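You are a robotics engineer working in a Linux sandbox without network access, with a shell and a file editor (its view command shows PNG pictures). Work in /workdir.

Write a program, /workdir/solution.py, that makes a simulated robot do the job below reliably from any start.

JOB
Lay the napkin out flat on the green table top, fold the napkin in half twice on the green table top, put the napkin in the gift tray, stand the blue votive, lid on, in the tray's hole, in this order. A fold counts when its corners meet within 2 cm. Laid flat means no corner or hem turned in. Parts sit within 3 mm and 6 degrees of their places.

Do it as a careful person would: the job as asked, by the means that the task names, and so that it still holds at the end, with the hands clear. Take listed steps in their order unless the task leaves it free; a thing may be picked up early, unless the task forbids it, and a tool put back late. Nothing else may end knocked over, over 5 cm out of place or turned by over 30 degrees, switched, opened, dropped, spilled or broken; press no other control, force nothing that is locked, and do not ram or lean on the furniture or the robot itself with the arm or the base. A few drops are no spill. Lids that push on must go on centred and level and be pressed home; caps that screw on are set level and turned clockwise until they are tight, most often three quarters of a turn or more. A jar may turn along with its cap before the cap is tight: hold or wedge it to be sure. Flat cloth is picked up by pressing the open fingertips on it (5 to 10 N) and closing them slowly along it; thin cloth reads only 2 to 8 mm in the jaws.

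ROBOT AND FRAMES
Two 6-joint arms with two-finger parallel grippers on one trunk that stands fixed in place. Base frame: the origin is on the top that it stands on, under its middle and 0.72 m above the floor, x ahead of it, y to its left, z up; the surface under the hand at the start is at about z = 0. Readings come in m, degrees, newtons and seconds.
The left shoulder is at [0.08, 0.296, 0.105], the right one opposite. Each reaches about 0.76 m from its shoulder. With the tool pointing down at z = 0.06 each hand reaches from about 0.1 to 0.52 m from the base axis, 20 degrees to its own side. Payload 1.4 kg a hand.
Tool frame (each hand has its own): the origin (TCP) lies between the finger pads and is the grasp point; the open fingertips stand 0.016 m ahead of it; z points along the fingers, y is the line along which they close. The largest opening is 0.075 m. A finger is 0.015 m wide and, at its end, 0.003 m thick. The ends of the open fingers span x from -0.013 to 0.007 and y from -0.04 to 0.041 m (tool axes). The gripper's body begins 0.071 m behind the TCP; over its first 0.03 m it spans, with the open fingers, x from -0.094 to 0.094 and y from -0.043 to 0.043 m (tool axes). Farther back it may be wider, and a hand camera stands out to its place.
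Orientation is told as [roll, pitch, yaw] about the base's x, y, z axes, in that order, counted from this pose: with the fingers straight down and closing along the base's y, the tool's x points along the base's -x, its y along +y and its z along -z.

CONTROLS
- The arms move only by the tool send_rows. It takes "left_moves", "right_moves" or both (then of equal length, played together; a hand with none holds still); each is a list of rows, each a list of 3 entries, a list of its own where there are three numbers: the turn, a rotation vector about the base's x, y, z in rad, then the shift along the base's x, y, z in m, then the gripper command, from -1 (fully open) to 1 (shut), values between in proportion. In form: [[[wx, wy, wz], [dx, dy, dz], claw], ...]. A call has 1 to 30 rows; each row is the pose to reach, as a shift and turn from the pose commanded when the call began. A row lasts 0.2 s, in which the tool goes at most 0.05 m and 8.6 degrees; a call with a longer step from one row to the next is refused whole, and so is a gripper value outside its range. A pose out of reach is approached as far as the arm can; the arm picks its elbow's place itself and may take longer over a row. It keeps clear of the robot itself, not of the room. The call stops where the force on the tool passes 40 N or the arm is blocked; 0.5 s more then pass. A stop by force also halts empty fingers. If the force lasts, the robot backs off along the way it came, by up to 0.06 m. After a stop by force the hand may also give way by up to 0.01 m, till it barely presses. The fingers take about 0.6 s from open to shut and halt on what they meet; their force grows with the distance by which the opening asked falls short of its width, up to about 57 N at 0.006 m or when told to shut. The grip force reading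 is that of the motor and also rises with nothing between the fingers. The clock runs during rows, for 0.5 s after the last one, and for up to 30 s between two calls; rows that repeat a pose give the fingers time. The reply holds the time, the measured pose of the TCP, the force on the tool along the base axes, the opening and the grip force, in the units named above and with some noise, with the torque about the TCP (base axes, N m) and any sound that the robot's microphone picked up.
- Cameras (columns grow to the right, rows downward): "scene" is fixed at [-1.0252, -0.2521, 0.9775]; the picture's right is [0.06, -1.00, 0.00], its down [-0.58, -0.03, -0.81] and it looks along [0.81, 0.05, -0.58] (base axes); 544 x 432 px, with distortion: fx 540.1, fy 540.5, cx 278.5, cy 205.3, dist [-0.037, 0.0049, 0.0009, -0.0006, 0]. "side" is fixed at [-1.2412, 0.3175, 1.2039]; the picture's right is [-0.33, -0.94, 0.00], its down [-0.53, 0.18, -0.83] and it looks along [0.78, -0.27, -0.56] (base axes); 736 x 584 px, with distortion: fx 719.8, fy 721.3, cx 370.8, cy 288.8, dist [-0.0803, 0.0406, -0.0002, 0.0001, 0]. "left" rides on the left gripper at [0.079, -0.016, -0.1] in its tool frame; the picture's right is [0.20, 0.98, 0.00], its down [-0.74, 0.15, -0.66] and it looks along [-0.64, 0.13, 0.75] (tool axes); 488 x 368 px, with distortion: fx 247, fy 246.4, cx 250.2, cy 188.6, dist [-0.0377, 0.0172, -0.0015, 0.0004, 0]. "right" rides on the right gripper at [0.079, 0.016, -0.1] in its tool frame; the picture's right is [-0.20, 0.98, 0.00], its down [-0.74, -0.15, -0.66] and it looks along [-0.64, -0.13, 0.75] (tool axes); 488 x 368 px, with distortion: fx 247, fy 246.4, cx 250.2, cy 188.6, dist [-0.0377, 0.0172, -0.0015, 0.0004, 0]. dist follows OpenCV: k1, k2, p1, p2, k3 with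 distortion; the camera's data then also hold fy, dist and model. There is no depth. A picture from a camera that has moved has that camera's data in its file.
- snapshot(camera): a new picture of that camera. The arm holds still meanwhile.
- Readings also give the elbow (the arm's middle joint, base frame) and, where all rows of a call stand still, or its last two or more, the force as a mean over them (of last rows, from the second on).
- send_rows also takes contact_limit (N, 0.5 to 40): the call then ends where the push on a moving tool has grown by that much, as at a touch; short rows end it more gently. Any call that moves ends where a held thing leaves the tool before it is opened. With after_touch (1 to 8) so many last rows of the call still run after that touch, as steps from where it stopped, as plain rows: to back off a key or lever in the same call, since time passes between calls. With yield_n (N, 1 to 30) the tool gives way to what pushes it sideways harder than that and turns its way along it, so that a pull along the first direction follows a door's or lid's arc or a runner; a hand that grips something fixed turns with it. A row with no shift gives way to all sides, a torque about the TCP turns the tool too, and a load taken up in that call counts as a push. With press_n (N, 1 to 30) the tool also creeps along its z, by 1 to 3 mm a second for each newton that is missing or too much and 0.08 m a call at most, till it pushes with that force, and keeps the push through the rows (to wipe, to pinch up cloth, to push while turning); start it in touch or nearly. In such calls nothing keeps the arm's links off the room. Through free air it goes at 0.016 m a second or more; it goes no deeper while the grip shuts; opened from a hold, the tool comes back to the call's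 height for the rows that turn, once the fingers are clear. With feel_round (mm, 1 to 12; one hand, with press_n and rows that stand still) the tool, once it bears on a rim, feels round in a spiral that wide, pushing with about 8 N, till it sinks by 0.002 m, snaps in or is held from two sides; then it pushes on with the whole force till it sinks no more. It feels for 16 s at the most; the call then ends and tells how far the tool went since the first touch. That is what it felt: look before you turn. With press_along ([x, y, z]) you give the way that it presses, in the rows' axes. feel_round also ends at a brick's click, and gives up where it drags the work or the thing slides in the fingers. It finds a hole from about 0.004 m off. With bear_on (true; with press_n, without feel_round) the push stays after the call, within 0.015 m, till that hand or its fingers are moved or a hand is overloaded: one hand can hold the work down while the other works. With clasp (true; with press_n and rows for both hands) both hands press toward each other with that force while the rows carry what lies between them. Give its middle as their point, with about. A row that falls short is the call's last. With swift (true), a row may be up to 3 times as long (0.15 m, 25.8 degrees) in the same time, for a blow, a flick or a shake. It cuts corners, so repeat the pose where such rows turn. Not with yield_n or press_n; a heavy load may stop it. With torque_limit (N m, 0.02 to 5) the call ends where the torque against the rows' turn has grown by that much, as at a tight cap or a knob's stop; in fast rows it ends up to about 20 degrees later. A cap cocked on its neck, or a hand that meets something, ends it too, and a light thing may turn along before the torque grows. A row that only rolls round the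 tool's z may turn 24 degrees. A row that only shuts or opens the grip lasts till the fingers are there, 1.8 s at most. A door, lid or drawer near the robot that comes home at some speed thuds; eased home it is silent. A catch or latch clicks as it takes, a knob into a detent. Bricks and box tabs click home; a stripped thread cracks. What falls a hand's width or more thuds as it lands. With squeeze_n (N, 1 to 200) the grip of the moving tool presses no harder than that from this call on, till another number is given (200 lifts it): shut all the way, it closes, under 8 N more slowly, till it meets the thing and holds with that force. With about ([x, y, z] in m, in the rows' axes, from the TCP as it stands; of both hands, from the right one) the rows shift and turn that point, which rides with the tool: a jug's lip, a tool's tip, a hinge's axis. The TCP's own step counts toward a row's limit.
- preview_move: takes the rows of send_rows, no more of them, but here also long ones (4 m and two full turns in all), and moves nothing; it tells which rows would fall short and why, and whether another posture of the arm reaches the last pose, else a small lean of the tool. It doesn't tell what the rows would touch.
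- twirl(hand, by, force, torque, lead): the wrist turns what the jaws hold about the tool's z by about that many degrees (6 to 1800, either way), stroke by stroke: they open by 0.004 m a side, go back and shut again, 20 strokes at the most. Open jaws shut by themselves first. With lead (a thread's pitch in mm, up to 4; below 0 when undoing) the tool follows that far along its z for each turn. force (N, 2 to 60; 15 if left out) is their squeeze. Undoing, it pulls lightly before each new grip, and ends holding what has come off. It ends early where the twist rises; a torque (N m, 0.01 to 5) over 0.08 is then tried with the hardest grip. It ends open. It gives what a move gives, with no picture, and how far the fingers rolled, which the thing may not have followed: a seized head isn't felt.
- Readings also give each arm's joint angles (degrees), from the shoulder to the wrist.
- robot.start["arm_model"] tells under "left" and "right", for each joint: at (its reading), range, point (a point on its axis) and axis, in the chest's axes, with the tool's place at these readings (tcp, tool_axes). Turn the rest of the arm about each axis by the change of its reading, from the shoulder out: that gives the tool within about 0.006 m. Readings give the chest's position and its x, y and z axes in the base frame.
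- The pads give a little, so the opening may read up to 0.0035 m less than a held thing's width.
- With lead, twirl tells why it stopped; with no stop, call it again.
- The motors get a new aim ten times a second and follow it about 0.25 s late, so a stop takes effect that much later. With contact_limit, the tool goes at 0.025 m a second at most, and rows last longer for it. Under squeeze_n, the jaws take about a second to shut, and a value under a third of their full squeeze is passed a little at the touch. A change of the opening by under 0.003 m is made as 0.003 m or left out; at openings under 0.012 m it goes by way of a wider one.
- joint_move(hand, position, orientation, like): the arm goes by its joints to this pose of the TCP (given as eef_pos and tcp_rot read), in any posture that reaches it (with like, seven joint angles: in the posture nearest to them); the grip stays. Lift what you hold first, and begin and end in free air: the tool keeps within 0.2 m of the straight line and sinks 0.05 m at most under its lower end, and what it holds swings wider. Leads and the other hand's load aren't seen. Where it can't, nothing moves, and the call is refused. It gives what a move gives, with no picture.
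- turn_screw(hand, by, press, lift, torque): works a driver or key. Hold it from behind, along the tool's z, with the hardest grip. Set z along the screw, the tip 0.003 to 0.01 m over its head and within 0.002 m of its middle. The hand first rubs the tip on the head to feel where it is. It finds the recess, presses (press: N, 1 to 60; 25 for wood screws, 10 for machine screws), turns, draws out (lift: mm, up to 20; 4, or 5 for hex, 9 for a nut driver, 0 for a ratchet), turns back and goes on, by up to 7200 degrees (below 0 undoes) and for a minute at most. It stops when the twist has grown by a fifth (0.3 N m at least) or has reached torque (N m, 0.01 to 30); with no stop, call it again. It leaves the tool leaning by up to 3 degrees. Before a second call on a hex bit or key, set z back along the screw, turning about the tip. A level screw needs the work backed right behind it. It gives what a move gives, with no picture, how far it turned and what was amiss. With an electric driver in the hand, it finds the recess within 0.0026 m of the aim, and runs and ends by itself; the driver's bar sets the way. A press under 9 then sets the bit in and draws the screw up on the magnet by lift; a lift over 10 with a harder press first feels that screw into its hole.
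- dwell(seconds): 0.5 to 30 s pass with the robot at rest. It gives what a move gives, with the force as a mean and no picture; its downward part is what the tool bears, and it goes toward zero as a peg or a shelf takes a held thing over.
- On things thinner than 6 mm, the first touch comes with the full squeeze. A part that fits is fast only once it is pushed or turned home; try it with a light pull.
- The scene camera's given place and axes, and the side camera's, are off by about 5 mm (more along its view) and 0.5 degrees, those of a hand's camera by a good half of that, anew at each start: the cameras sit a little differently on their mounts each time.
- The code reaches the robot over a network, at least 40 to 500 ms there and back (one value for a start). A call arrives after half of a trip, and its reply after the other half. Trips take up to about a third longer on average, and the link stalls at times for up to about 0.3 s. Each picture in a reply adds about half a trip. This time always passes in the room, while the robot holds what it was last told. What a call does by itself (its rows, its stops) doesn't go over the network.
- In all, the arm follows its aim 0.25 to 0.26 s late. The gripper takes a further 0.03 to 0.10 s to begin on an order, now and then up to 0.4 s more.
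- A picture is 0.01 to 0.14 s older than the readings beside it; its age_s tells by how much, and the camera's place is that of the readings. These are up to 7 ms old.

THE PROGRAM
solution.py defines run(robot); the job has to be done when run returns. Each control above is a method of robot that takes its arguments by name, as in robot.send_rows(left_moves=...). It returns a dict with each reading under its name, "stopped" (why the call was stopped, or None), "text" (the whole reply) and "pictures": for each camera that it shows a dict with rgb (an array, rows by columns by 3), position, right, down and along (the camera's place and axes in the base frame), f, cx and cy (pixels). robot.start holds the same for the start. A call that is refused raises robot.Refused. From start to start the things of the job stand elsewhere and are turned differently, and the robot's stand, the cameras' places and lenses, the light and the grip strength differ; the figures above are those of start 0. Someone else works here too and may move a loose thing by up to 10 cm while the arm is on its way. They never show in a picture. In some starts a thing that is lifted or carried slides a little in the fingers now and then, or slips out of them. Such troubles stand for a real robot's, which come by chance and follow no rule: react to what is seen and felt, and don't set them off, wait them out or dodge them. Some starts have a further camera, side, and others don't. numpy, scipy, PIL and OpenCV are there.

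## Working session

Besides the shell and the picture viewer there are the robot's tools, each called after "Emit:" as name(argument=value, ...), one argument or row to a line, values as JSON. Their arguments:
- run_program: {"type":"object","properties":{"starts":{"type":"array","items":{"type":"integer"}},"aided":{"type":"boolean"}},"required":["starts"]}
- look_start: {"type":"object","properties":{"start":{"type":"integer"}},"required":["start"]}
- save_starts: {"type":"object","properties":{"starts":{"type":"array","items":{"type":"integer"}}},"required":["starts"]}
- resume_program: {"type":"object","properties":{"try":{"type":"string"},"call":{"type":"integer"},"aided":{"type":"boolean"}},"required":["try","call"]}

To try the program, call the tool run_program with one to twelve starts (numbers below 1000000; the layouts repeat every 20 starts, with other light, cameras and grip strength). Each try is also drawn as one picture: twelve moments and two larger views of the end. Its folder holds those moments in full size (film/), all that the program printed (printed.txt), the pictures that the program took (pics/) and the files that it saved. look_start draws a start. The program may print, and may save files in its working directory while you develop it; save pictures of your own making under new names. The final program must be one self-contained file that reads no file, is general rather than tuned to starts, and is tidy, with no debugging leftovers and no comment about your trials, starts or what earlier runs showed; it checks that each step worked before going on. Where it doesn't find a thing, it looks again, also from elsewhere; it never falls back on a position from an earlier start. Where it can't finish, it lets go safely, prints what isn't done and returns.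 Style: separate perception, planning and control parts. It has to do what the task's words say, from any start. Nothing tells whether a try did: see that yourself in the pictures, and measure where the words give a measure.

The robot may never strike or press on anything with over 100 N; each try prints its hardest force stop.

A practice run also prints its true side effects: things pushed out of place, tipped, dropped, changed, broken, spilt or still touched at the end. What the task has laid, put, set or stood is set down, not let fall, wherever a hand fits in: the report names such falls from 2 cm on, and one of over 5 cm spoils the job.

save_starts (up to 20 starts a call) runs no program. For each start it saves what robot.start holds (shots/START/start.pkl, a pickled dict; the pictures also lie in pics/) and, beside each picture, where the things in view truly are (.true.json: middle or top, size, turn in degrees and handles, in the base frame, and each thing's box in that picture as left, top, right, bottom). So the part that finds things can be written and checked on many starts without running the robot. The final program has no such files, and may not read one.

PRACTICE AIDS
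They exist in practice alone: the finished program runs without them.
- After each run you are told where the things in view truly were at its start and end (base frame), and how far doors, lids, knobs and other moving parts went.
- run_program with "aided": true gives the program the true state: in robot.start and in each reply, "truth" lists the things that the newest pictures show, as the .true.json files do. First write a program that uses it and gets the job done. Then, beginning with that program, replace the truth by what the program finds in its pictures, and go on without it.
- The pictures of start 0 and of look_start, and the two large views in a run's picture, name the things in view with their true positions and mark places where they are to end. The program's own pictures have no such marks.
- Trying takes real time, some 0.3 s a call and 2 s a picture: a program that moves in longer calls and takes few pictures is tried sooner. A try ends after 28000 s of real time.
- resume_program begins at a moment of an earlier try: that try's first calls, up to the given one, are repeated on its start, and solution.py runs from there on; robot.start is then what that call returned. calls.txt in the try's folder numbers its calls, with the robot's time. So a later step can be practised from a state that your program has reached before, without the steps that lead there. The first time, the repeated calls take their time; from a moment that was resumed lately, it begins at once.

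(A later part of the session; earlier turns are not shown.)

```bash
cd /workdir; cat src/m_hands.py; cat src/k_foldplan.py
```

```text
class Hands:
    """What the hands do with cloth."""

    RELEASE_PRESS, SQUEEZE = 3, 52
    THINNEST, TIGHT = 0.0004, 0.0045       # openings: with any cloth, and with all layers clamped

    def __init__(self, motion, eyes):
        self.motion, self.eyes = motion, eyes

    def park(self, hand, aside=0.12, roll=0.0):
        """Takes the hand out of the other one's way, to that far outside its own foot."""
        motion, arm = self.motion, self.motion.arms[hand]
        point = at_height(arm.chain.foot + [0.15, SIGN[hand] * aside], 0.15)
        motion.travel({hand: arm.reach(point, arm.easy_axes(point, arm.facing(point) + roll)[None])[0][0]}, FULL_OPENING)

    def holds_cloth(self, *hands):
        return all(self.THINNEST < self.motion.reading(h, "opening") < 0.02 for h in hands)

    def through(self, stages, **options):
        """Takes both hands through the stages; returns whether they got there with the cloth."""
        stopped = self.motion.go({h: [stage[h] for stage in stages] for h in HANDS}, slack=0.06, **options)
        if stopped == "fell short":
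            stopped = self.motion.go(stages[-1], slack=0.06)
        return not stopped and self.holds_cloth(*HANDS)

    def press(self, moves, force, speed=0.18, least_rows=3, **options):
        """Sets the fingers on the table just below them and plays the moves, keeping up their push."""
        motion = self.motion
        paths = motion.plan(moves, speed, least_rows)[0]
        motion.play({h: [(motion.aimed_joints(h), motion.opening[h])] * 5 + path for h, path in paths.items()},
                    rest=1, press_n=force, press_along=[0, 0, -1], **options)

    def hover(self, pinches):
        """Brings the open hands above their pinches."""
        postures, neighbour = {}, None
        for hand, pinch in pinches.items():
            arm = self.motion.arms[hand]
            q, reached = arm.reach(at_height(pinch.place, 0.004), pinch.axes[None])
            postures[hand], miss = arm.follow(at_height(pinch.place, 0.07), pinch.axes, q[0], neighbour)
            neighbour = arm.balls(postures[hand])
            if not reached[0] or miss > 0.02:
                return False
        return not self.motion.travel(postures, FULL_OPENING, floor=0.06)

    def look_again(self, hand, pinch, napkin):
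        """Aims the pinch anew from close by. Returns whether the cloth is still where it was."""
        view = self.eyes.picture(hand)
        close = ClothView(view, pinch.place, 0.11, self.eyes.open_table)
        if pinch.stripes is not None:
            pinch.place = close.stripe_start(pinch.place, pinch.stripes)
        if pinch.corner:
            offsets = [c.point - pinch.corner.point for c in close.corners() if c.score > 0.6 * pinch.corner.score]
            offset = min(offsets, key=np.linalg.norm, default=np.ones(2))
            if np.linalg.norm(offset) < 0.012:
                pinch.place = pinch.place + offset
                return True
        return not (napkin and napkin.has_moved(view))

    def come_down(self, pinches, napkin):
        """Brings the open fingers down onto the cloth, unless it no longer lies as the map shows it."""
        return self.hover(pinches) and all(self.look_again(h, p, napkin) for h, p in pinches.items()) and self.touch_down(pinches)

    def touch_down(self, pinches):
        motion = self.motion
        above = {h: Move(tip_over(p.place, 0.018, p.axes), p.axes, p.opening) for h, p in pinches.items()}
        return not (motion.go(above, speed=0.12, least_rows=2, rest=1) or
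                    motion.go({h: motion.leading(h, tip_over(p.place, 0.006, p.axes), p.axes) for h, p in pinches.items()}, least_rows=2))

    def pinch(self, pinches, napkin=None, tries=3):
        """Pinches up the cloth; returns whether all the hands hold it. A hand that comes up empty tries again."""
        motion = self.motion
        down = self.come_down(pinches, napkin)
        for tries_left in reversed(range(tries)):
            if not down:
                break
            self.press({h: [Move(motion.aim(h)[0] + at_height(p.gather, 0.0) * share, opening=p.opening * (1 - share))
                            for share in (0.5, 1.0)] for h, p in pinches.items()},
                       max(p.press for p in pinches.values()), squeeze_n=self.SQUEEZE)
            pinches = {h: p.bolder() for h, p in pinches.items() if not self.holds_cloth(h)}
            if not pinches:
                return True
            if tries_left:
                motion.go({h: Move(motion.aim(h)[0] + UP * 0.018, opening=0.02) for h in pinches}, least_rows=3)
                down = self.touch_down(pinches)
        return False

    def unpinch(self, pinches, wider=0.014):
        """Undoes pinches on the table, the fingers wiping the cloth back to where they took it from."""
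        motion = self.motion
        moves = {}
        for hand, pinch in pinches.items():
            start, wipe = motion.aim(hand)[0], at_height(pinch.gather, 0.0) * (1 + wider / pinch.opening)
            moves[hand] = [Move(motion.arms[hand].off_foot(start - wipe * share), opening=(pinch.opening + wider) * share)
                           for share in (0.4, 0.7, 1.0)]
        self.press(moves, self.RELEASE_PRESS)

    def put_down(self, pinches):
        """Lowers whatever the hands hold to the table and lets go."""
        motion = self.motion
        shut = {h: p for h, p in pinches.items() if motion.opening[h] < 0.02}
        aims = {h: motion.aim(h) for h in shut}
        if any(point[2] > 0.02 for point, _ in aims.values()):
            middle = np.mean([point for point, _ in aims.values()], axis=0)
            shift = np.array([np.clip(middle[0] - middle[2], 0.14, 0.28) - middle[0], 0.0])
            motion.go({h: Move.easy(motion.arms[h], at_height(point[:2] + shift, 0.012), yaw_of(axes)) for h, (point, axes) in aims.items()},
                      slack=0.06)
            motion.go({h: Move(opening=Hold.OPENING) for h in shut}, least_rows=3)
        elif shut:
            self.unpinch(shut, wider=0.004)

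    def draw_out(self, hand):
        """Hangs the cloth from the one hand that holds it, draws it across the middle of the table and lets go."""
        motion, arm, (point, axes) = self.motion, self.motion.arms[hand], self.motion.aim(hand)
        way, roll = [at_height(point, max(point[2], 0.12))], yaw_of(axes) - arm.facing(point)
        if abs(point[1]) > abs(arm.chain.foot[1]):
            way.append(at_height(arm.chain.foot + [0.23, 0.0], 0.32))
        way += [[0.22, SIGN[hand] * y, z] for y, z in ((-0.14, 0.4), (0.0, 0.2), (0.13, 0.04), (0.17, 0.012))]
        if motion.go({hand: [Move.easy(arm, place, roll + arm.facing(place)) for place in way]}, speed=0.22, slack=0.06):
            return False
        return not motion.go({hand: Move(opening=Hold.OPENING)}, least_rows=3)

    def streak(self, hand, pinch, napkin):
        """Draws the cloth out from one pinch."""
        self.park(OTHER[hand])
        done = self.pinch({hand: pinch}, napkin) and self.draw_out(hand)
        self.put_down({hand: pinch})
        return done

    def spread(self, spread, napkin):
        """Hangs the cloth from two pinches, draws it taut and lays it down. If a hand loses it, the other draws it out."""
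        if self.pinch(spread.carry.take, napkin):
            hang = Hang(spread, self.motion.arms, {h: self.motion.aim(h) for h in HANDS})
            if self.hang_up(hang) and self.lay_down(hang):
                self.unpinch(hang.releases())
                return True
            for hand in HANDS:
                if self.holds_cloth(hand) and not self.holds_cloth(OTHER[hand]) and self.motion.aim(hand)[0][2] > 0.06:
                    self.park(OTHER[hand])
                    self.draw_out(hand)
        self.put_down(spread.carry.take)
        return False

    def wipe(self, wipe, napkin):
        hand = wipe.hand
        self.park(OTHER[hand])
        if self.come_down({hand: wipe.start}, napkin):
            self.press({hand: wipe.moves(*self.motion.aim(hand))}, self.RELEASE_PRESS, least_rows=1)

    def gather(self, gather, napkin):
        hand = gather.hand
        self.park(OTHER[hand])
        if self.come_down({hand: gather.start}, napkin):
            self.press({hand: gather.moves(self.motion.aim(hand)[0])}, self.RELEASE_PRESS, least_rows=1)
            self.motion.go({hand: Move(self.motion.aim(hand)[0] + UP * 0.05)})

    def gap(self):
        return float(np.linalg.norm((self.motion.tip("left")[0] - self.motion.tip("right")[0])[:2]))

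    def hang_up(self, hang):
        """Lifts the cloth and draws it taut; returns whether it hangs so."""
        if not self.through(hang.lift(), speed=0.2):
            return False
        self.through([hang.stretched()], contact_limit=7)
        hang.gap = np.clip(self.gap() - 0.003, hang.gap, hang.widest)
        return self.holds_cloth(*HANDS)

    def lay_down(self, hang):
        """Shakes the cloth out, lets it come to rest and lays it down."""
        stages, speeds = zip(*hang.lay())
        return (self.through(hang.shake() + [hang.ready()], speed=[0.5] * 6 + [0.15], rest=5)
                and self.through(stages, speed=speeds))

    def pinch_in_turn(self, fold, napkin):
        """For pinches too close for two upright hands: the left hand goes first and stays tilted out of the way."""
        motion, tilted = self.motion, Abreast(fold.centre, fold.line, 0.0, -2, 42, fold.inward).axes("left")
        self.park("right", aside=-0.02, roll=1.6)
        if not self.pinch({"left": fold.pinches["left"]}, napkin, tries=1):
            return False
        place = motion.aim("left")[0]
        if motion.reading("left", "opening") > self.TIGHT:        # a flat-topped loop props the jaws open; tilted loosely, it collapses
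            motion.go({"left": [Move(at_height(place, 0.006), opening=0.013), Move(at_height(place, 0.011), tilted)]}, least_rows=2)
            motion.go({"left": Move(opening=0.0)}, least_rows=2)
        else:
            motion.go({"left": [Move(at_height(place, 0.007)), Move(at_height(place, 0.014), tilted)]})
        return self.holds_cloth("left") and self.pinch({"right": fold.pinches["right"]}, tries=1)

    def fold(self, fold, napkin):
        """Makes the fold; returns whether the cloth was held till it lay on the table."""
        motion = self.motion
        if self.pinch_in_turn(fold, napkin) if fold.inward else self.pinch(fold.pinches, napkin, tries=1):
            lift, lay = ([{h: stage.move(h, fold.gap) for h in HANDS} for stage in stages] for stages in (fold.lift, fold.lay))
            if self.through(lift, speed=0.13, rest=2) and self.through(lay, speed=fold.FLICK_SPEEDS):
                back = at_height(-heading(fold.trail), 0.0)
                motion.go({h: Move(motion.aim(h)[0] + 0.012 * back, opening=0.025) for h in HANDS}, least_rows=4)
                motion.go({h: [Move(motion.aim(h)[0] + 0.025 * back + UP * z) for z in (0.003, 0.06)] for h in HANDS}, speed=0.1)
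                return True
        self.put_down(fold.pinches)
        return False

    def deliver(self, hand, delivery, napkin, tray, find_tray):
        """Draws the folded napkin into the tray, which `find_tray` finds again on the way."""
        motion = self.motion
        if self.pinch({hand: delivery.pinch}, napkin) and not motion.go({hand: delivery.approach(tray)}, speed=0.12, rest=1):
            tray = find_tray()
            if self.holds_cloth(hand) and not motion.go({hand: delivery.entry(tray)}, speed=0.12):
                self.unpinch({hand: delivery.release(tray)}, wider=0.0)
                return True
        self.put_down({hand: delivery.pinch})
        return False
class Abreast:
    """Both hands on a line through `centre`, the left one ahead in the direction `line`, each closing across it.
    They lean `apart` (left, right), and `tilt` (left, right) makes the fingers point to the right of the line.
    With their cameras turned `inward`, hands that differ in tilt can be close together without leaning apart."""

    def __init__(self, centre, line, z, apart=0.0, tilt=0.0, inward=False):
        self.centre, self.line, self.z, self.inward = np.array(centre), line, z, inward
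        self.apart, self.tilt = (dict(zip(HANDS, np.radians(np.broadcast_to(x, 2)))) for x in (apart, tilt))

    def axes(self, hand):
        along = at_height(heading(self.line), 0.0)
        yaw = self.line - np.pi * ((hand == "left") != self.inward)
        return turn(-self.tilt[hand] * along) @ turn(SIGN[hand] * self.apart[hand] * np.cross(UP, along)) @ tool_axes(yaw)

    def move(self, hand, gap):
        return Move(at_height(self.centre + SIGN[hand] * gap / 2 * heading(self.line), self.z), self.axes(hand))


class Fold:
    """A fold made from the middle: both hands pinch the cloth on the line of the fold and lift it till its two halves
    hang side by side (`lift`), then draw it down onto the table (`lay`). The half on the trailing side ends on top."""

    FLICK = (0.02, 0.172), (0.144, 0.168), (0.214, 0.168), (0.123, 0.082), (0.06, 0.035), (0.022, 0.026), (0.0, 0.013)
    FLICK_SPEEDS = [0.69] * 4 + [0.15] * 2

    def __init__(self, places, openings, stripes, apart, stretch, inward=False):
        self.centre, self.line = (places["left"] + places["right"]) / 2, bearing(places["left"] - places["right"])
        self.gap, self.inward = np.linalg.norm(places["left"] - places["right"]) + stretch + 0.001, inward
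        stand = Abreast(self.centre, self.line, 0.0, apart, 0.0, inward)
        stripes = stripes if abs(stripes @ heading(self.line)) < 0.5 else None
        self.pinches = {h: Pinch(places[h], stand.axes(h), opening, SIGN[h] * stretch * heading(self.line), None, stripes)
                        for h, opening in zip(HANDS, openings)}
        self.lift, self.lay, self.trail = [], [], 0.0

    def landing(self, end, trail, apart, tilts):
        """The stages from where the cloth hangs free to where the fold lies at `end`. The halves' ends curl outward when
        they leave the table and would land turned under, so a flick swings them out along `trail` as they come down."""
        self.trail = trail
        return [Abreast(end + run * heading(trail), trail + np.pi / 2, z, lean, tilt, self.inward)
                for (run, z), lean, tilt in zip(self.FLICK, apart, tilts)]

    def region(self):
        """Points all over where the folded napkin will lie."""
        end, half = self.lay[-1], (self.gap / 2 + 0.03) * heading(self.lay[-1].line)
        return np.array([at_height(end.centre + share * half + run * heading(self.trail), 0.0)
                         for share in np.linspace(-1, 1, 5) for run in (-0.02, 0.07, 0.16)])


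def first_fold(napkin, wider):
    """For the flat napkin, with pinches that much wider than the least. The strip is laid with its open side away from the robot."""
    corners, places = napkin.quadrangle(), {}
    for hand, near, far in (("right", *corners[:2]), ("left", *corners[:1:-1])):
        hidden = SIDE - np.linalg.norm(near - far)       # in ripples; the larger ones lie in the near half
        places[hand] = far + unit(near - far) * (SIDE / 2 - 0.1 * hidden - 0.4 * min(hidden, 0.007))
    across = unit(places["left"] - places["right"])
    fold = Fold({h: places[h] - SIGN[h] * 0.018 * across for h in HANDS}, [0.032 + wider] * 2, napkin.stripe_way(), 7, 0.007)
    top, *fold.lay = fold.landing(np.array([0.138, 0.0]), 0.0, (14, 14, 14, 12, 9, 7, 4), (10, 25, 38, 18, 5, 3, -2))
    fold.lift = [Abreast(fold.centre, fold.line, z, apart, tilt) for z, apart, tilt in ((0.1, 10, 0), (0.172, 14, 12))] + [top]
    return fold


def second_fold(napkin, wider):
    """For the strip. The left hand takes its open side, and the fold is laid toward the left, its open corner toward the tray."""
    corners = napkin.quadrangle()
    along = unit(corners[3] - corners[0])       # the first fold's own line, which is to come to lie on itself
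    middle, across = corners.mean(0), left_of(along)
    near, far = (crossing(middle, across, a, b - a) for a, b in (corners[::3], corners[1:3]))
    fold = Fold({"left": far + 0.025 * across, "right": near - 0.016 * across}, (0.052 + wider, 0.032 + wider),
                napkin.stripe_way(), (-4, 0), 0.0, inward=True)
    top, *fold.lay = fold.landing(np.array([0.19, 0.1]), np.radians(-87), [0] * 7,
                                  [(34, -5)] * 3 + [(37, -3)] * 2 + [(40, 0), (42, 0)])
    fold.lift = [Abreast(fold.centre, fold.line, z, (-2, 0), tilt, True) for z, tilt in ((0.09, (37, -3)), (0.17, (33, -7)))] + [top]
    return fold


class Delivery:
    """The folded napkin's way into the tray. One hand pinches all layers at the open corner, so that the corners stay together,
    and draws it diagonal first, so low that the rest trails. The finger next to the corner stands still in pinching and letting go."""

    OPENING, INSET, PRESS = FULL_OPENING, 0.024, 16
    AHEAD = SIDE / 8 ** 0.5 - INSET        # of the napkin's middle

    def __init__(self, arm, corners):
        self.arm, way = arm, unit(unit(corners[1] - corners[0]) + unit(corners[1] - corners[2]))
        gather = way * self.OPENING / 2
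        self.pinch = Pinch(corners[1] - self.INSET * way - gather, tool_axes(bearing(way) + np.pi / 2), self.OPENING, gather,
                           press=self.PRESS)

    def _move(self, xy, z, way):
        outreach = np.linalg.norm(xy - self.arm.chain.foot)
        lean = heading(self.arm.facing(xy)) * 2.4 * max(outreach - 0.42, 0.0)
        return Move(at_height(xy, z), tool_axes(bearing(way) + np.pi / 2, lean))

    @staticmethod
    def _end(tray):
        """Where the pinch is to end, and the direction of the compartment's diagonal toward the robot."""
        ahead = -tray.axes[:2, 0]
        way = unit(ahead - left_of(ahead))
        return tray.at(BED_MIDDLE)[:2] + Delivery.AHEAD * way, way

    def approach(self, tray):
        """Along the table, round the arm's foot, to just before the tray."""
        start, foot = self.pinch.place + self.pinch.gather, self.arm.chain.foot
        return [Move(at_height(start, 0.035)), self._move(start + [0.025, -0.05], 0.04, heading(np.radians(-60))),
                self._move(foot + [0.225, 0.08], 0.04, heading(np.radians(-80))), self._move(foot + [0.23, -0.1], 0.04, heading(np.radians(-85)))]

    def entry(self, tray):
        """Up over the tray's far corner and along the diagonal; down while going back, which lays the drooping tips outward."""
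        end, way = self._end(tray)
        corner = end - 0.22 * way
        before = corner - 0.1 * heading(bearing(way) + np.radians(53))
        return [self._move(before, 0.065, corner - before), self._move(corner, 0.068, heading(bearing(way) + np.radians(25)))] + [
            self._move(end - run * way, z, way) for run, z in ((0.15, 0.066), (0.06, 0.052), (-0.024, 0.046), (-0.024, 0.034), (0.0, 0.015))]

    @staticmethod
    def retake(tray, points):
        """A pinch for drawing the napkin out of the tray again by its open corner; None if those points of it lie elsewhere."""
        points = points[np.all(np.abs(((points - tray.place) @ tray.axes - BED_MIDDLE)[:, :2]) < BED_SIZE / 2 - 0.05, axis=1), :2]
        way = Delivery._end(tray)[1]
        return Pinch(points[np.argmax(points @ way)], tool_axes(bearing(way) + np.pi / 2), Hold.OPENING, -0.005 * way) if len(points) > 100 else None

    def release(self, tray):
        end, way = self._end(tray)
        return Pinch(end, None, self.OPENING, way * self.OPENING / 2)
```

```bash
cd /workdir; cat src/n_parts.py; grep -n "class Wipe" -A48 src/k_flatplan.py; cat /tmp/w/driverA.py
```

```text
class Parts:
    """What the hands do with the lid and the votive."""

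    SQUEEZE, TOUCH, GUARD = 30, 5, 12
    MOVED = 0.024        # a thing that is farther than this from where it was seen has been moved
    CLEAR = 0.041        # things are carried this high, just over the tray's rim

    def __init__(self, motion, eyes):
        self.motion, self.eyes = motion, eyes

    def see(self, camera):
        return PartView(self.eyes.picture(camera), self.eyes.open_table)

    def nearest_hand(self, point):
        return min(HANDS, key=lambda h: np.linalg.norm(point[:2] - self.motion.arms[h].chain.foot))

    def look(self, place, radius):
        return PartView(self.eyes.look({self.nearest_hand(place): disc_points(place, radius)}, lowest=0.12)[0], self.eyes.open_table)

    def overviews(self):
        """The scene camera's view, then the hands' views of one part of the table after the other."""
        yield self.see("scene")
        x0, x1, y0, y1 = self.eyes.calibration.extent
        for hand, aside, share in itertools.product(HANDS[::-1], (0.33, 0.48, 0.18, -0.17), (0.25, 0.7)):
            y = self.motion.arms[hand].chain.foot[1] + SIGN[hand] * aside
            if y0 + 0.05 < y < y1:
                yield self.look(np.array([x0 + share * (x1 - x0), y]), 0.17)

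    def search(self, name, find, radius, last, hints=PartView.blue_places):
        """Looks for a thing from close by: where it was last, then wherever an overview shows it or hints at it.
        Returns its pose and the view."""
        def close_views():
            if last is not None:
                yield self.look(last.place, radius + 0.06)
            for overview in self.overviews():
                seen = find(overview)
                for place in [seen.place] if seen else hints(overview):
                    yield self.look(place, radius + 0.04)

        for view in close_views():
            pose = find(view)
            if pose:
                return pose, view
        raise Unfinished(f"the {name} was not found")

    def shift(self, hand, by, **options):
        return self.motion.go({hand: Move(self.motion.aim(hand)[0] + by)}, **options)

    def holds(self, hand, shape):
        width = FIN_THICKNESS if shape is LID else 2 * VOTIVE_RADIUS
        return self.motion.opening[hand] == 0 and -0.004 < self.motion.reading(hand, "opening") - width < 0.003

    def height(self, hand, held):
        return held.carried_by(Pose(*self.motion.tip(hand))).place[2]

    def let_go(self, hand, shape):
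        self.motion.go({hand: Move(opening=FULL_OPENING)}, least_rows=3, rest=1)
        self.shift(hand, UP * (0.045 if shape is LID else 0.07), speed=0.12, rest=1)

    def take(self, hand, shape, pose, q):
        """Grips the lid or the votive in posture q, looking on the way down.
        Returns its pose in the tool's frame, or None if it has not been taken."""
        motion, arm = self.motion, self.motion.arms[hand]
        tip, axes = arm.tip(q)
        opening, rise = (0.04, 0.03) if shape is LID else (FULL_OPENING, 0.052)
        above = arm.follow(tip + UP * max(rise, 0.075), axes, q, motion.balls(OTHER[hand]))[0]
        if motion.travel({hand: above}, FULL_OPENING, floor=0.088) or motion.go({hand: Move(tip + UP * rise, axes)}, rest=1):
            return None
        touched = False
        for _ in range(5):
            view = self.see(hand)
            pose = view.round_thing_near(shape, pose)
            miss = None if pose is None else grip_tips(shape, pose, axes) - view.view.tool.place
            if miss is None or np.linalg.norm(miss[:2]) > (0.007 if touched else self.MOVED):
                break
            if np.linalg.norm(miss) < 0.0035:
                motion.go({hand: Move(opening=0.0)}, least_rows=3, rest=1, squeeze_n=self.SQUEEZE)
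                if not self.holds(hand, shape):
                    break
                held = pose.within(view.view.tool)
                return Pose(held.place * [1, 0, 1], held.axes)
            aim = motion.aim(hand)[0]
            touched = motion.go({hand: [Move(aim + miss * [1, 1, 0], opening=opening), Move(aim + miss)]},
                                speed=0.05, least_rows=2, rest=1, contact_limit=self.GUARD)
        self.let_go(hand, shape)
        return None

    def carry(self, hand, shape, held, place, hover):
        """Brings the held thing to that height above `place`, rising only just before it. Returns whether it got there."""
        motion, arm = self.motion, self.motion.arms[hand]
        tip, axes = motion.aim(hand)
        cost, q = part_placing(arm, held, place, wrap(yaw_of(axes) - arm.facing(tip)))
        if not np.isfinite(cost):
            return False
        end, end_axes = arm.tip(q)
        lift, over = Move(tip + UP * max(self.CLEAR - (tip + axes @ held.place)[2], 0.0)), Move(end + UP * hover, end_axes)
        way = at_height(end - tip, 0.0)
        before = lift.point + way * max(1 - 0.09 / (np.linalg.norm(way) + 1e-6), 0.0)
        moves = [lift, Move(before, end_axes), Move(at_height(before, max(over.point[2], before[2]))), over]
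        if motion.plan({hand: moves})[1] < 0.004:
            stopped = motion.go({hand: moves}, speed=0.09, rest=1)
        else:
            above = arm.follow(over.point, end_axes, q, motion.balls(OTHER[hand]))[0]
            stopped = motion.travel({hand: above}, floor=over.point[2] - 0.005)
        return not stopped and self.holds(hand, shape)

    def lower(self, hand, shape, held, target, heights):
        """Lowers the held thing through these heights over its place, which `target` finds in each new picture.
        Returns its pose in the tool's frame and the place, once it is upright and centred at the last height."""
        motion, place = self.motion, None
        for height in heights + heights[-1:] * 3:
            view = self.see(hand)
            tool = view.view.tool
            thing = view.held(shape, held.carried_by(tool), tool.axes[:, 1])
            if thing is None or not self.holds(hand, shape):
                return held, None
            held = thing.within(tool)
            view.hide(shape, thing)
            place = target(view)
            if place is None:
                return held, None
            miss, level = place + UP * height - thing.place, thing.tilt < np.radians(4)
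            if height == heights[-1] and np.linalg.norm(miss * [1, 1, 0.3]) < 0.0018 and level:
                break
            aim, axes = motion.aim(hand)
            axes = axes if level else upright_axes(held, yaw_of(axes))
            by = miss if level else place + UP * height - axes @ held.place - tool.place
            paths, short = motion.plan({hand: [Move(aim + by * [1, 1, 0], axes), Move(aim + by)]}, 0.08)
            askew = turn_vector(motion.arms[hand].tip(paths[hand][-1][0])[1] @ axes.T)
            if np.linalg.norm(miss[:2]) > self.MOVED or short > 0.003 or np.linalg.norm(askew) > 0.04 or motion.play(paths, rest=1):
                return held, None
        return held, place

    def seat(self, hand, held, place, force, home):
        """Sets the held thing down on the place right under it and presses it home, feeling for the way in
        unless it is clearly there. Returns whether it got there."""
        motion = self.motion
        self.shift(hand, -UP * (self.height(hand, held) - place[2] + 0.006), speed=0.025, contact_limit=self.TOUCH)
        for feel, allowance in (({}, 0.0), ({"feel_round": 4}, 0.005)):
            motion.play({hand: [(motion.aimed_joints(hand), 0.0)] * 8}, press_n=force, press_along=[0, 0, -1], **feel)
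            if self.height(hand, held) - place[2] < home + allowance:
                return True
        return False

    def set_back(self, hand, shape, held, place):
        """Stands the held thing on the table at the place where it was taken, and lets go."""
        if self.holds(hand, shape):
            self.carry(hand, shape, held, place, self.CLEAR)
            for _ in range(3):
                height = self.height(hand, held)
                if height > 0.004:
                    self.shift(hand, -UP * (height + 0.003), contact_limit=self.GUARD)
        self.let_go(hand, shape)
255:class Wipe:
256-    """Smooths a corner that stands up or is turned over. One finger pins the cloth, while the other skims outward
257-    over it and then presses the corner down."""
258-
259-    LEAST, TILT = 0.012, np.radians(5)
260-
261-    def __init__(self, flaw, arms):
262-        begin = np.clip(2 * flaw.depth + 0.014, 0.04, 0.068)        # of the outer finger, from the vertex
263-        self.stroke = min(begin - 0.008, FULL_OPENING - self.LEAST)
264-        hold = Across(flaw.vertex + (begin - self.stroke) * flaw.inward, bearing(flaw.inward), self.LEAST + self.stroke)
265-        self.hand, end = easiest_pinch(arms, hold) or (None, None)
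266-        if self.hand:
267-            self.inward = at_height(unit(end.gather), 0.0)
268-            self.start = Pinch(end.place + self.stroke / 2 * self.inward[:2], end.axes, self.LEAST)
269-
270-    def moves(self, start, axes):
271-        """From where the hand has touched down."""
272-        moves = []
273-        for share, tilt in [(share, self.TILT) for share in np.linspace(0.0, 1.0, 6)] + [(1.0, 0.0)] * 3:
274-            opening = self.LEAST + self.stroke * share
275-            point = start - self.inward * self.stroke / 2 * share + UP * tilt * opening / 2
276-            moves.append(Move(point, turn(tilt * np.cross(UP, self.inward)) @ axes, opening))
277-        return moves
import sys; sys.path.insert(0,'/workdir/lib')
from x import *
import traceback, dev
def run(robot):
    J=setup(robot);J.diagnose=False;Job.PATIENCE=800;e=J.eyes;m=J.motion;fails=[0]
    hard=int(abs(robot.start['right_eef_pos'][1])*1e4)%3>0;log('HARD',hard)
    def stuck(r,*a,**k):
        fails[0]=fails[0]+1 if r else 0
        if fails[0]>5:raise Unfinished('stuck')
    wrapm(m,'travel',stuck)
    sf=dev.second_fold
    def second(n,w):
        f=sf(n,w)
        if hard:f.pinches['left'].press=15
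        return f
    dev.second_fold=second
    def meet(napkin,folds,stripes):
        neat=napkin.lies_neat(folds);T=J.K['kin'];Q=np.array(T['own_corners']);got=[]
        if neat:
            e.tag=f'cc{folds}'
            box,places=napkin.quadrangle(),{"right":1,"left":2} if folds==1 else {"right":1}
            views=e.look({h:disc_points(box[i],.045) for h,i in places.items()},lowest=.06,sharp=1300);e.tag='close'
            got=[napkin.open_corner(i,stripes,v).spread for i,v in zip(places.values(),views)]
        ok=neat and max(got)<Job.SPREADS[folds-1];late=m.reply['clock']>480
        log('MEET',folds,J.clock(),'neat',neat,'seen',mm(got),'true',fold_gaps(Q) if folds==1 else spread_of(Q),'z',mm(Q[:,2]),'ok',ok)
        return ok or (neat and (late or max(got)<.021))
    J.corners_meet=meet
    def intray(r,*a):
        if r:
            e.tag='intray';e.look({'right':disc_points(Delivery._end(J.tray)[0],.045,.005)},lowest=.06,sharp=1300);e.tag='close'
            pickle.dump(J.tray,open('tray.pkl','wb'))
    wrapm(J,'put_in_tray',intray)
    try:
        try:
            napkin=J.survey_anew()
            while napkin: napkin=J.fold_into_tray(J.lay_out(napkin))
        except Unfinished as x: log('UNFINISHED',x);fails[0]=0;J.clear_hands()
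        except Exception: log(traceback.format_exc());J.clear_hands()
        J.put_lid_on();J.stand_votive()
    except Unfinished as x: log('UNFINISHED',x)
    except Exception: log(traceback.format_exc())
    fails[0]=-9;J.clear_hands();log('END',J.steps_done,J.clock())
```

```bash
cd /workdir; cat src/i_cloth.py
```

```text
SIDE, LAYER = 0.312, 0.0022              # the napkin, and how thick a layer of it lies
STRIPE_PERIOD, STRIPE_WIDTH = 0.039, 0.0097


@functools.lru_cache(maxsize=2)
def level_grid(x, y, reach_x, reach_y, z, cell):
    steps = [np.arange(middle - reach, middle + reach - cell / 2, cell) for middle, reach in ((x, reach_x), (y, reach_y))]
    return np.dstack(np.meshgrid(*steps, [z])).astype(np.float32)


class TopView:
    """A picture laid onto a level plane, one cell a millimetre; x runs along the columns."""

    CELL = 0.001

    def __init__(self, view, centre, reach, z=0.001):
        self.view, self.z = view, z
        self.origin = np.asarray(centre[:2], float) - reach
        self.points = level_grid(*centre[:2], *np.broadcast_to(reach, 2), z, self.CELL)
        bands = np.array_split(self.points, 8)        # to spare memory
        self.pixels = np.concatenate([view.project(band).astype(np.float32) for band in bands])
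        self.seen = view.shows(self.pixels)
        self.red = self.layer(view.colours.red)

    def layer(self, image):
        return cv2.remap(image, self.pixels, None, cv2.INTER_LINEAR)

    def at(self, layer, xy):
        return sample_at(layer.astype(np.float32, copy=False), (np.asarray(xy) - self.origin) / self.CELL)

    def outline(self, mask):
        """The mask's outer contours, anticlockwise, with points a millimetre apart."""
        loops = []
        for contour in cv2.findContours(mask.astype(np.uint8), cv2.RETR_EXTERNAL, cv2.CHAIN_APPROX_NONE)[0]:
            if len(contour) > 40:
                points = ndimage.gaussian_filter1d(contour[::-1, 0] * self.CELL + self.origin, 1.2, axis=0, mode="wrap")
                arc = np.r_[0, np.cumsum(np.linalg.norm(np.diff(points, axis=0), axis=1))]
                even = np.arange(0, arc[-1], self.CELL)
                loops.append(np.c_[np.interp(even, arc, points[:, 0]), np.interp(even, arc, points[:, 1])])
        return loops


class Corner:
    """A pointed place of the cloth's outline. `sides` are the directions of its two edges, the
    cloth lying to the left of the first; `score` tells how much it looks like a corner of the napkin."""

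    def __init__(self, point, sides, score, hem=None, hemmed_side=None, eye=None):
        self.point, self.sides, self.score = point, sides, score
        self.hem, self.hemmed_side = hem, hemmed_side     # white hem or not; the side that the stripes run along
        self.eye = eye

    @property
    def inward(self):
        return unit(self.sides.sum(0))


class Flaw:
    """A corner that should reach to `vertex`, while the cloth begins only `depth` from there."""

    def __init__(self, vertex, inward, depth):
        self.vertex, self.inward, self.depth = vertex, inward, depth


class ClothView(TopView):
    """The napkin in one picture."""

    def __init__(self, view, centre, reach, open_table, z=0.001):
        super().__init__(view, centre, reach, z)
        self.seen &= open_table(self.points, view.place)
        self._mend_clipping()
        orange = (self.layer(view.colours.orange.astype(np.float32)) > 0.5) & self.seen
        orange = cv2.morphologyEx(orange.astype(np.uint8), cv2.MORPH_OPEN, np.ones((3, 3), np.uint8))
        near = cv2.distanceTransform(1 - orange, cv2.DIST_L2, 3) < 0.016 / self.CELL
        self.cloth = ndimage.binary_opening((self.red > 0.135) & near & self.seen, iterations=2)
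        self.table = self.seen & (self.red < 0.135)
        self.area = self.cloth.sum() * self.CELL ** 2

    def _mend_clipping(self):
        """Where the picture clips, white stripes lose their hue, and glare on the table looks like them."""
        level = self.layer(self.view.colours.brightest)
        disc = cv2.getStructuringElement(cv2.MORPH_ELLIPSE, (17, 17))
        glare = cv2.morphologyEx(((level > 226) & (self.red < 0.3)).astype(np.uint8), cv2.MORPH_OPEN, disc)
        glare = ndimage.binary_dilation(glare, iterations=6) & (self.red < 0.3)
        self.red = np.where(glare, 0.0, np.maximum(self.red, 0.25 * np.clip((level - 226) / 20, 0, 1))).astype(np.float32)

    def grain(self, times):
        """The direction across the stripes, as complex numbers with so many times its angle; with four, along and across are alike."""
        slope = sum(ndimage.gaussian_filter(self.red, 1.5, order) * part for order, part in (((0, 1), 1), ((1, 0), 1j)))
        return np.abs(slope) ** 2 * np.exp(1j * times * np.angle(slope)) * ndimage.binary_erosion(self.cloth, iterations=6)

    def stripe_start(self, point, way):
        """Where a white stripe begins, going that way, if one does so close to the point; else the point."""
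        steps = np.arange(-0.02, 0.03, 0.0005)
        band = point + steps[:, None, None] * way + np.linspace(-0.008, 0.008, 5)[:, None] * left_of(way)
        shown = self.at(self.cloth, band) + 1e-6
        red = np.average(self.at(self.red, band), axis=1, weights=shown)
        stripe, offsets = np.convolve(red, np.full(20, 0.05), "valid"), steps[:-19]
        start = int(np.argmin(np.where(np.abs(offsets) < 0.012, stripe, np.inf)))
        plain = shown.max(1)[start - 6:start + 26].min() > 0.5 and stripe[start] < min(stripe[start - 1], stripe[start + 1], np.median(red) - 0.2)
        return point + offsets[start] * way if plain else point

    def edge_line(self, points):
        """A point and the direction of the line through a piece of outline, and how far the piece strays from it."""
        along = unit(points[-1] - points[0])
        outward, steps = np.array([along[1], -along[0]]), np.arange(-0.005, 0.0041, 0.0005)
        points = points + half_way(self.at(self.red, points[:, None] + steps[:, None] * outward), steps)[:, None] * outward
        middle = points.mean(0)
        direction = np.linalg.svd(points - middle, full_matrices=False)[2][0]
        direction *= np.sign(direction @ along)
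        return middle, direction, float(np.std((points - middle) @ left_of(direction)))

    def tips(self, reach, widest):
        """The pointed places of the outline, judged over `reach` points each way: for each, the 61 points around it."""
        for loop in self.outline(self.cloth):
            ahead, behind = np.roll(loop, -reach, 0) - loop, np.roll(loop, reach, 0) - loop
            angle = (np.arctan2(behind[:, 1], behind[:, 0]) - np.arctan2(ahead[:, 1], ahead[:, 0])) % (2 * np.pi)
            for i in np.nonzero((angle == ndimage.minimum_filter1d(angle, 2 * reach - 1, mode="wrap")) & (angle < widest))[0]:
                outside = loop[i] + 0.006 * np.array([heading(a) for a in np.linspace(0, 6.28, 12)])
                if len(loop) >= 61 and self.at(self.seen, outside).min() > 0.5:
                    yield np.roll(loop, 30 - i, 0)[:61]

    def corners(self):
        return sorted(map(self._judge, self.tips(11, np.radians(135))), key=lambda c: -c.score)

    def _judge(self, around):
        """The corner at the middle of 61 points of outline."""
        (a, first, stray_a), (b, second, stray_b) = self.edge_line(around[35:50]), self.edge_line(around[11:26])
        sides, apex = np.array([first, -second]), around[30]
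        angle = (bearing(sides[1]) - bearing(sides[0])) % (2 * np.pi)
        point = apex
        if np.radians(50) < angle < np.radians(140):
            point = crossing(a, first, b, second)
        blunt = max((apex - point) @ unit(sides.sum(0)) - 0.003, 0.0)
        if blunt > 0.003:
            point = apex
        steps = np.arange(0.003, 0.046, 0.0015)
        u, v = np.meshgrid(steps, steps, indexing="ij")
        patch = point + u[..., None] * sides[0] + v[..., None] * sides[1]
        red = self.at(self.red, patch)
        whiteness = np.clip((np.percentile(red, 75) * 0.93 - red) / 0.36, 0, 1)
        weight = np.exp(-(u * u + v * v) / (2 * 0.02 ** 2)) * self.at(self.seen, patch)
        missing = np.average(red < 0.135, weights=weight + 1e-9)
        fits = []
        for hemmed_side, depth in enumerate((v, u)):
            for hem in (True, False):
                phase = wrap((depth if hem else -depth) - STRIPE_WIDTH / 2, STRIPE_PERIOD)
                phase = np.where(hem | (depth > STRIPE_WIDTH), phase, 1.0)
                white = np.clip((STRIPE_WIDTH / 2 - np.abs(phase)) / 0.004 + 0.5, 0, 1)
                fits.append((np.average(np.abs(white - whiteness), weights=weight + 1e-9), hem, hemmed_side))
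        misfit, hem, hemmed_side = min(fits)
        faults = np.array([(angle - np.pi / 2) / np.radians(14), blunt / 0.002, max(stray_a, stray_b) / 0.0009,
                           misfit / 0.2, missing / 0.2])
        return Corner(point, sides, float(1 / (1 + 0.25 * faults @ faults) ** 2), hem, hemmed_side, self.view.place)


class OpenCorner:
    """A corner of the folded napkin in which hems meet, as one picture shows it. `sides` lead from there along its edges.
    `top` is the corner of the top layer, told by its stripes; `tips` are that and the corners that show in the outline."""

    STEPS = np.arange(-0.015, 0.095, 0.001)

    def __init__(self, seen, vertex, sides, stripe_way):
        order = slice(None, None, 1 if abs(sides[0] @ stripe_way) < 0.5 else -1)
        along, across = sides[order]
        red = seen.at(seen.red, vertex + self.STEPS[:, None, None] * along + self.STEPS[:, None] * across)
        cloth = red > 0.135
        white = np.clip((0.85 * np.percentile(red[cloth], 70) - red) / 0.36, 0, 1) * cloth
        rim = np.array([self._rim(mask) for mask in (cloth, cloth.T)])
        top = self._top(white, rim, white_hem=across @ stripe_way > 0)
        self.top = vertex + (self.STEPS[0] + 0.001 * top) @ sides[order]
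        tips = [around[30] for around in seen.tips(5, np.radians(142))]
        self.tips, self.sides = np.array([self.top] + [tip for tip in tips if np.linalg.norm(tip - vertex) < 0.05]), sides

    @property
    def spread(self):
        """How far apart the corners lie."""
        return cdist(self.tips, self.tips).max()

    @staticmethod
    def _rim(cloth):
        """The row in which the cloth begins, close to the corner."""
        side = np.median(np.argmax(cloth[30:45], axis=1)).astype(int)
        return np.percentile(np.argmax(cloth[:, side + 3:side + 22], axis=0), 25)

    @staticmethod
    def _top(white, rim, white_hem):
        """Row and column of the top layer's corner. Its first stripes are found, and then followed to their ends."""
        rows, band = np.arange(len(white)), np.arange(-9, 10)
        shape = np.where(np.abs(band) < 5, 1 / 9, -1 / 10)
        middles = np.array([5, 44]) if white_hem else np.array([34])

        def contrast(column, slope):
            columns = column + slope * (rows[:, None, None] - rim[0]) + middles[:, None] + band
            values = ndimage.map_coordinates(white, np.broadcast_arrays(rows[:, None, None], columns), order=1, mode="nearest")
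            return (values @ shape).mean(1)

        inner = (rows > rim[0] + 14) & (rows < rim[0] + 48)
        column, slope = max(itertools.product(rim[1] + np.arange(-4, 27), np.linspace(-0.12, 0.12, 9)), key=lambda line: contrast(*line)[inner].mean())
        run = contrast(column, slope)
        gain = np.cumsum((run - 0.55 * np.median(run[inner]))[:int(rim[0]) + 35][::-1])[::-1]
        return np.array([np.argmax(gain), column])


class ClothMap:
    """The napkin as several pictures show it together."""

    def __init__(self, centre, reach, open_table):
        self.centre, self.reach, self.open_table = centre, reach, open_table
        self.views = []

    def add(self, view):
        latest = ClothView(view, self.centre, self.reach, self.open_table)
        self.views.append(latest)
        self.table = np.any([v.table for v in self.views], axis=0)
        self.cloth = np.any([v.cloth for v in self.views], axis=0) & ~self.table
        if self.cloth.any():
            self.cloth &= largest_part(ndimage.binary_dilation(self.cloth, iterations=25))
        self.points = latest.points[self.cloth].astype(float)
        self.area = self.cloth.sum() * latest.CELL ** 2

    def near_end(self):
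        """The map of only that part of the cloth which is nearest to the robot."""
        part = ClothMap([self.points[:, 0].min() + 0.03, self.centre[1]], (0.06, 0.3), self.open_table)
        for seen in self.views:
            part.add(seen.view)
        return part

    def region(self):
        """Points all over the cloth and a little beyond."""
        box = self.rectangle()[0]
        box = box + 0.02 * np.array([unit(point - box.mean(0)) for point in box])
        return np.array([at_height(a + (b - a) * share, 0.0) for a, b in zip(box, np.roll(box, -1, 0)) for share in np.arange(0, 1, 0.25)]
                        + [at_height(box.mean(0), 0.0)])

    def unseen_rim(self):
        """Points next to the cloth that no picture has shown yet."""
        grid = self.views[0]
        rim = ndimage.binary_dilation(self.cloth, iterations=10) & ~np.any([v.seen for v in self.views], axis=0)
        points = grid.points[rim]
        return points[self.open_table(points, np.array([0.2, 0.0, 1.0]))]

    def corners(self):
        """All pictures' corners, best first, each only once."""
        kept = []
        for corner in sorted((c for v in self.views for c in v.corners()), key=lambda c: -c.score):
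            if all(np.linalg.norm(corner.point - k.point) > 0.014 for k in kept):
                kept.append(corner)
        return kept

    @property
    def squarish(self):
        return self.area > 0.68 * SIDE ** 2 and self.rectangle()[1] > 0.78

    @property
    def nearly_flat(self):
        return self.area > 0.91 * SIDE ** 2 and self.squarish

    def square_corners(self):
        """The four corners of a napkin that lies nearly open, judged also by how well they fill out its quadrangle."""
        box, points, seen, found = self.quadrangle(), self.points[:, :2], self.corners(), []
        for i, vertex in enumerate(box):
            sides = np.array([unit(box[(i + 1) % 4] - vertex), unit(box[i - 1] - vertex)])
            depth = (points - vertex) @ unit(sides.sum(0))
            tip = points[depth < depth.min() + 0.002].mean(0)
            fill = 1 / (1 + (max(depth.min(), 0.0) / 0.012) ** 2)
            near = [c for c in seen if np.linalg.norm(c.point - tip) < 0.014 or c.score > 0.5 and np.linalg.norm(c.point - vertex) < 0.07]
            if near and near[0].score > 0.5:
                found.append(near[0])
            else:
                found.append(Corner(tip, sides, fill * (0.3 + 0.6 * (near[0].score if near else 0.0))))
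        return found

    def edge_likeness(self, start, end):
        """From 0 to 1: whether the cloth lies to the left of that line, with its stripes along or across it."""
        along = unit(end - start)
        share, depth = ((self.views[0].points[..., :2] - start) @ direction for direction in (along, left_of(along)))
        band = self.cloth & (depth > 0.0) & (depth < 0.05) & (share > 0.0) & (share < np.linalg.norm(end - start))
        grain = np.concatenate([view.grain(4)[band] for view in self.views])
        square = np.real(grain.sum() * np.exp(-4j * bearing(along))) / (np.abs(grain).sum() + 1e-9)
        return np.interp(square, [-0.5, 0.3], [0.4, 1.0]) * np.mean(depth[self.cloth] > -0.02) ** 1.5

    def edge_from(self, corner, side):
        """The outline from a corner on, along one of its sides, for as long as it leads away from it."""
        loops = self.views[0].outline(self.cloth)
        if not loops:
            return np.zeros((0, 2))
        loop = min(loops, key=lambda points: np.linalg.norm(points - corner.point, axis=1).min())[::1 - 2 * side]
        points = np.roll(loop, -np.argmin(np.linalg.norm(loop - corner.point, axis=1)), 0)[:340]
        distance = np.linalg.norm(points - corner.point, axis=1)
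        astray = np.nonzero((np.maximum.accumulate(distance) > distance + 0.006)
                            | (distance < 0.8 * np.arange(len(points)) * TopView.CELL - 0.012))[0]
        return points[:astray[0]] if len(astray) else points

    def has_moved(self, view):
        """Whether a new picture shows bare table well inside the cloth's outline, which is vague for a heap."""
        tolerance = 0.008 if self.rectangle()[1] > 0.88 else 0.024
        inside = cv2.distanceTransform(self.cloth.astype(np.uint8), cv2.DIST_L2, 3) > tolerance / TopView.CELL
        seen = ClothView(view, self.centre, self.reach, self.open_table)
        steep = np.linalg.norm(seen.points - view.place, axis=-1) < 1.7 * view.place[2]
        bare = ndimage.binary_opening(seen.table, iterations=6)        # a white stripe in green light is narrower
        return np.sum(inside & steep & bare) > 300

    def rectangle(self):
        """The smallest rectangle round the cloth: its corners, anticlockwise, and the share that the cloth fills."""
        box = cv2.boxPoints(cv2.minAreaRect(self.points[:, :2].astype(np.float32) * 1000)).astype(float) / 1000
        box = box[np.argsort([bearing(p - box.mean(0)) for p in box])]
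        return box, self.area / np.prod(np.linalg.norm(box[1:3] - box[:2], axis=1) + TopView.CELL)

    def side_points(self, start, end):
        """Points of the outline near that side of the rectangle as the pictures show them, and how much each is to be trusted."""
        outward, depths = -left_of(unit(end - start)), np.arange(-0.004, 0.04, 0.001)
        thickness, steps = LAYER * min(SIDE ** 2 / self.area, 4), np.arange(-0.005, 0.0041, 0.0005)
        points, weights = [], []
        for station, view in itertools.product(np.linspace(start, end, 36)[3:-3], self.views):
            inside = view.at(self.cloth, station - depths[:, None] * outward) > 0.5
            line = station + (np.arange(0.012, -0.008, -0.001) - depths[np.argmax(inside)])[:, None] * outward
            cloth = view.at(view.cloth, line) > 0.5
            if inside.any() and cloth.any() and not cloth[0] and view.at(view.seen, line[3:]).min() > 0.5:
                edge = line[np.argmax(cloth)]
                slant = (edge - view.view.place[:2]) @ outward / view.view.place[2]
                shift = half_way(view.at(view.red, edge + steps[:, None] * outward)[None], steps)[0]
                points.append(edge + (shift - thickness * max(slant, 0.0)) * outward)
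                weights.append(1 / (1 + (slant / 0.25) ** 2) ** 2)
        return np.array(points), np.array(weights)

    def side_line(self, start, end):
        """A point and the direction of the line along the outline near that side of the rectangle."""
        along, (points, weights) = unit(end - start), self.side_points(start, end)
        if len(points) < 8:
            return start, along
        run, depth, misses = (points - start) @ along, (points - start) @ left_of(along), 0.0
        for _ in range(6):
            slope, offset = np.polyfit(run, depth, 1, w=np.sqrt(weights / np.hypot(misses, 0.001)))
            misses = depth - slope * run - offset
        return start + offset * left_of(along), unit(along + slope * left_of(along))

    def quadrangle(self):
        """Where the lines along the cloth's four sides meet: near right, far right, far left, near left."""
        box = self.rectangle()[0]
        lines = [self.side_line(start, end) for start, end in zip(box, np.roll(box, -1, 0))]
        return np.array([crossing(*lines[i - 1], *lines[i]) for i in range(4)])

    def flaws(self):
        """For a napkin that lies nearly open: the corners that are not out and flat, the worst first."""
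        box, corners, found = self.quadrangle(), self.corners(), []
        for i, vertex in enumerate(box):
            inward = unit(unit(box[(i + 1) % 4] - vertex) + unit(box[i - 1] - vertex))
            depths = np.arange(-0.02, 0.08, 0.001)
            lines = vertex + depths[:, None, None] * inward + np.linspace(-0.004, 0.004, 3)[:, None] * left_of(inward)
            depth = depths[np.argmax(self.views[0].at(self.cloth, lines).max(1) > 0.5)]
            score = max((c.score for c in corners if np.linalg.norm(c.point - vertex) < 0.02), default=0.0)
            if score < (0.25 if depth < 0.009 else 0.7):
                found.append(Flaw(vertex, inward, depth))
        return sorted(found, key=lambda flaw: -flaw.depth)

    def stripe_way(self):
        """The direction from the white hem into the cloth. Going that way, a white stripe starts at the napkin's middle."""
        box, hems = self.quadrangle(), []
        across = heading(np.angle(sum(view.grain(2).sum() for view in self.views)) / 2)
        for start, end in zip(box, np.roll(box, -1, 0)):
            inward = left_of(unit(end - start))
            band = np.linspace(start, end, 60)[6:-6, None] + np.arange(0.002, 0.009, 0.001)[:, None] * inward
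            reds = np.concatenate([view.at(view.red, band)[view.at(view.cloth, band) > 0.5] for view in self.views])
            hems.append((reds.mean() if len(reds) and abs(inward @ across) > 0.5 else np.inf, inward))
        return min(hems, key=lambda hem: hem[0])[1]

    def open_corner(self, index, stripe_way, view=None):
        """That corner of the folded napkin's quadrangle, in the given picture or the one that shows it most nearly from above."""
        box = self.quadrangle()
        vertex, sides = box[index], np.array([unit(box[(index + step) % 4] - box[index]) for step in (1, -1)])
        patch = vertex + np.array(list(itertools.product((-0.01, 0.045), repeat=2))) @ sides
        view = view or min(self.views, key=lambda v: np.linalg.norm(v.view.place[:2] - vertex) / v.view.place[2]
                           - 4 * v.at(v.seen, patch).mean()).view
        height = LAYER * min(SIDE ** 2 / self.area, 4)
        return OpenCorner(ClothView(view, vertex + 0.04 * sides.sum(0), 0.09, self.open_table, height), vertex, sides, stripe_way)

    def lies_neat(self, folds):
        """Whether the outline is that of the napkin lying flat with all its corners out, or with so many true folds."""
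        size = SIDE * np.array([(1, 1), (0.5, 1), (0.5, 0.5)][folds])
        if not 0.953 < self.area / size.prod() < 1.25:
            return False
        box = self.quadrangle()
        sides = np.linalg.norm(box - np.roll(box, -1, 0), axis=1).reshape(2, 2)
        if np.abs(sides - size).max() > (0.021, 0.018, 0.02)[folds]:
            return False
        return folds > 0 or not self.flaws()
```

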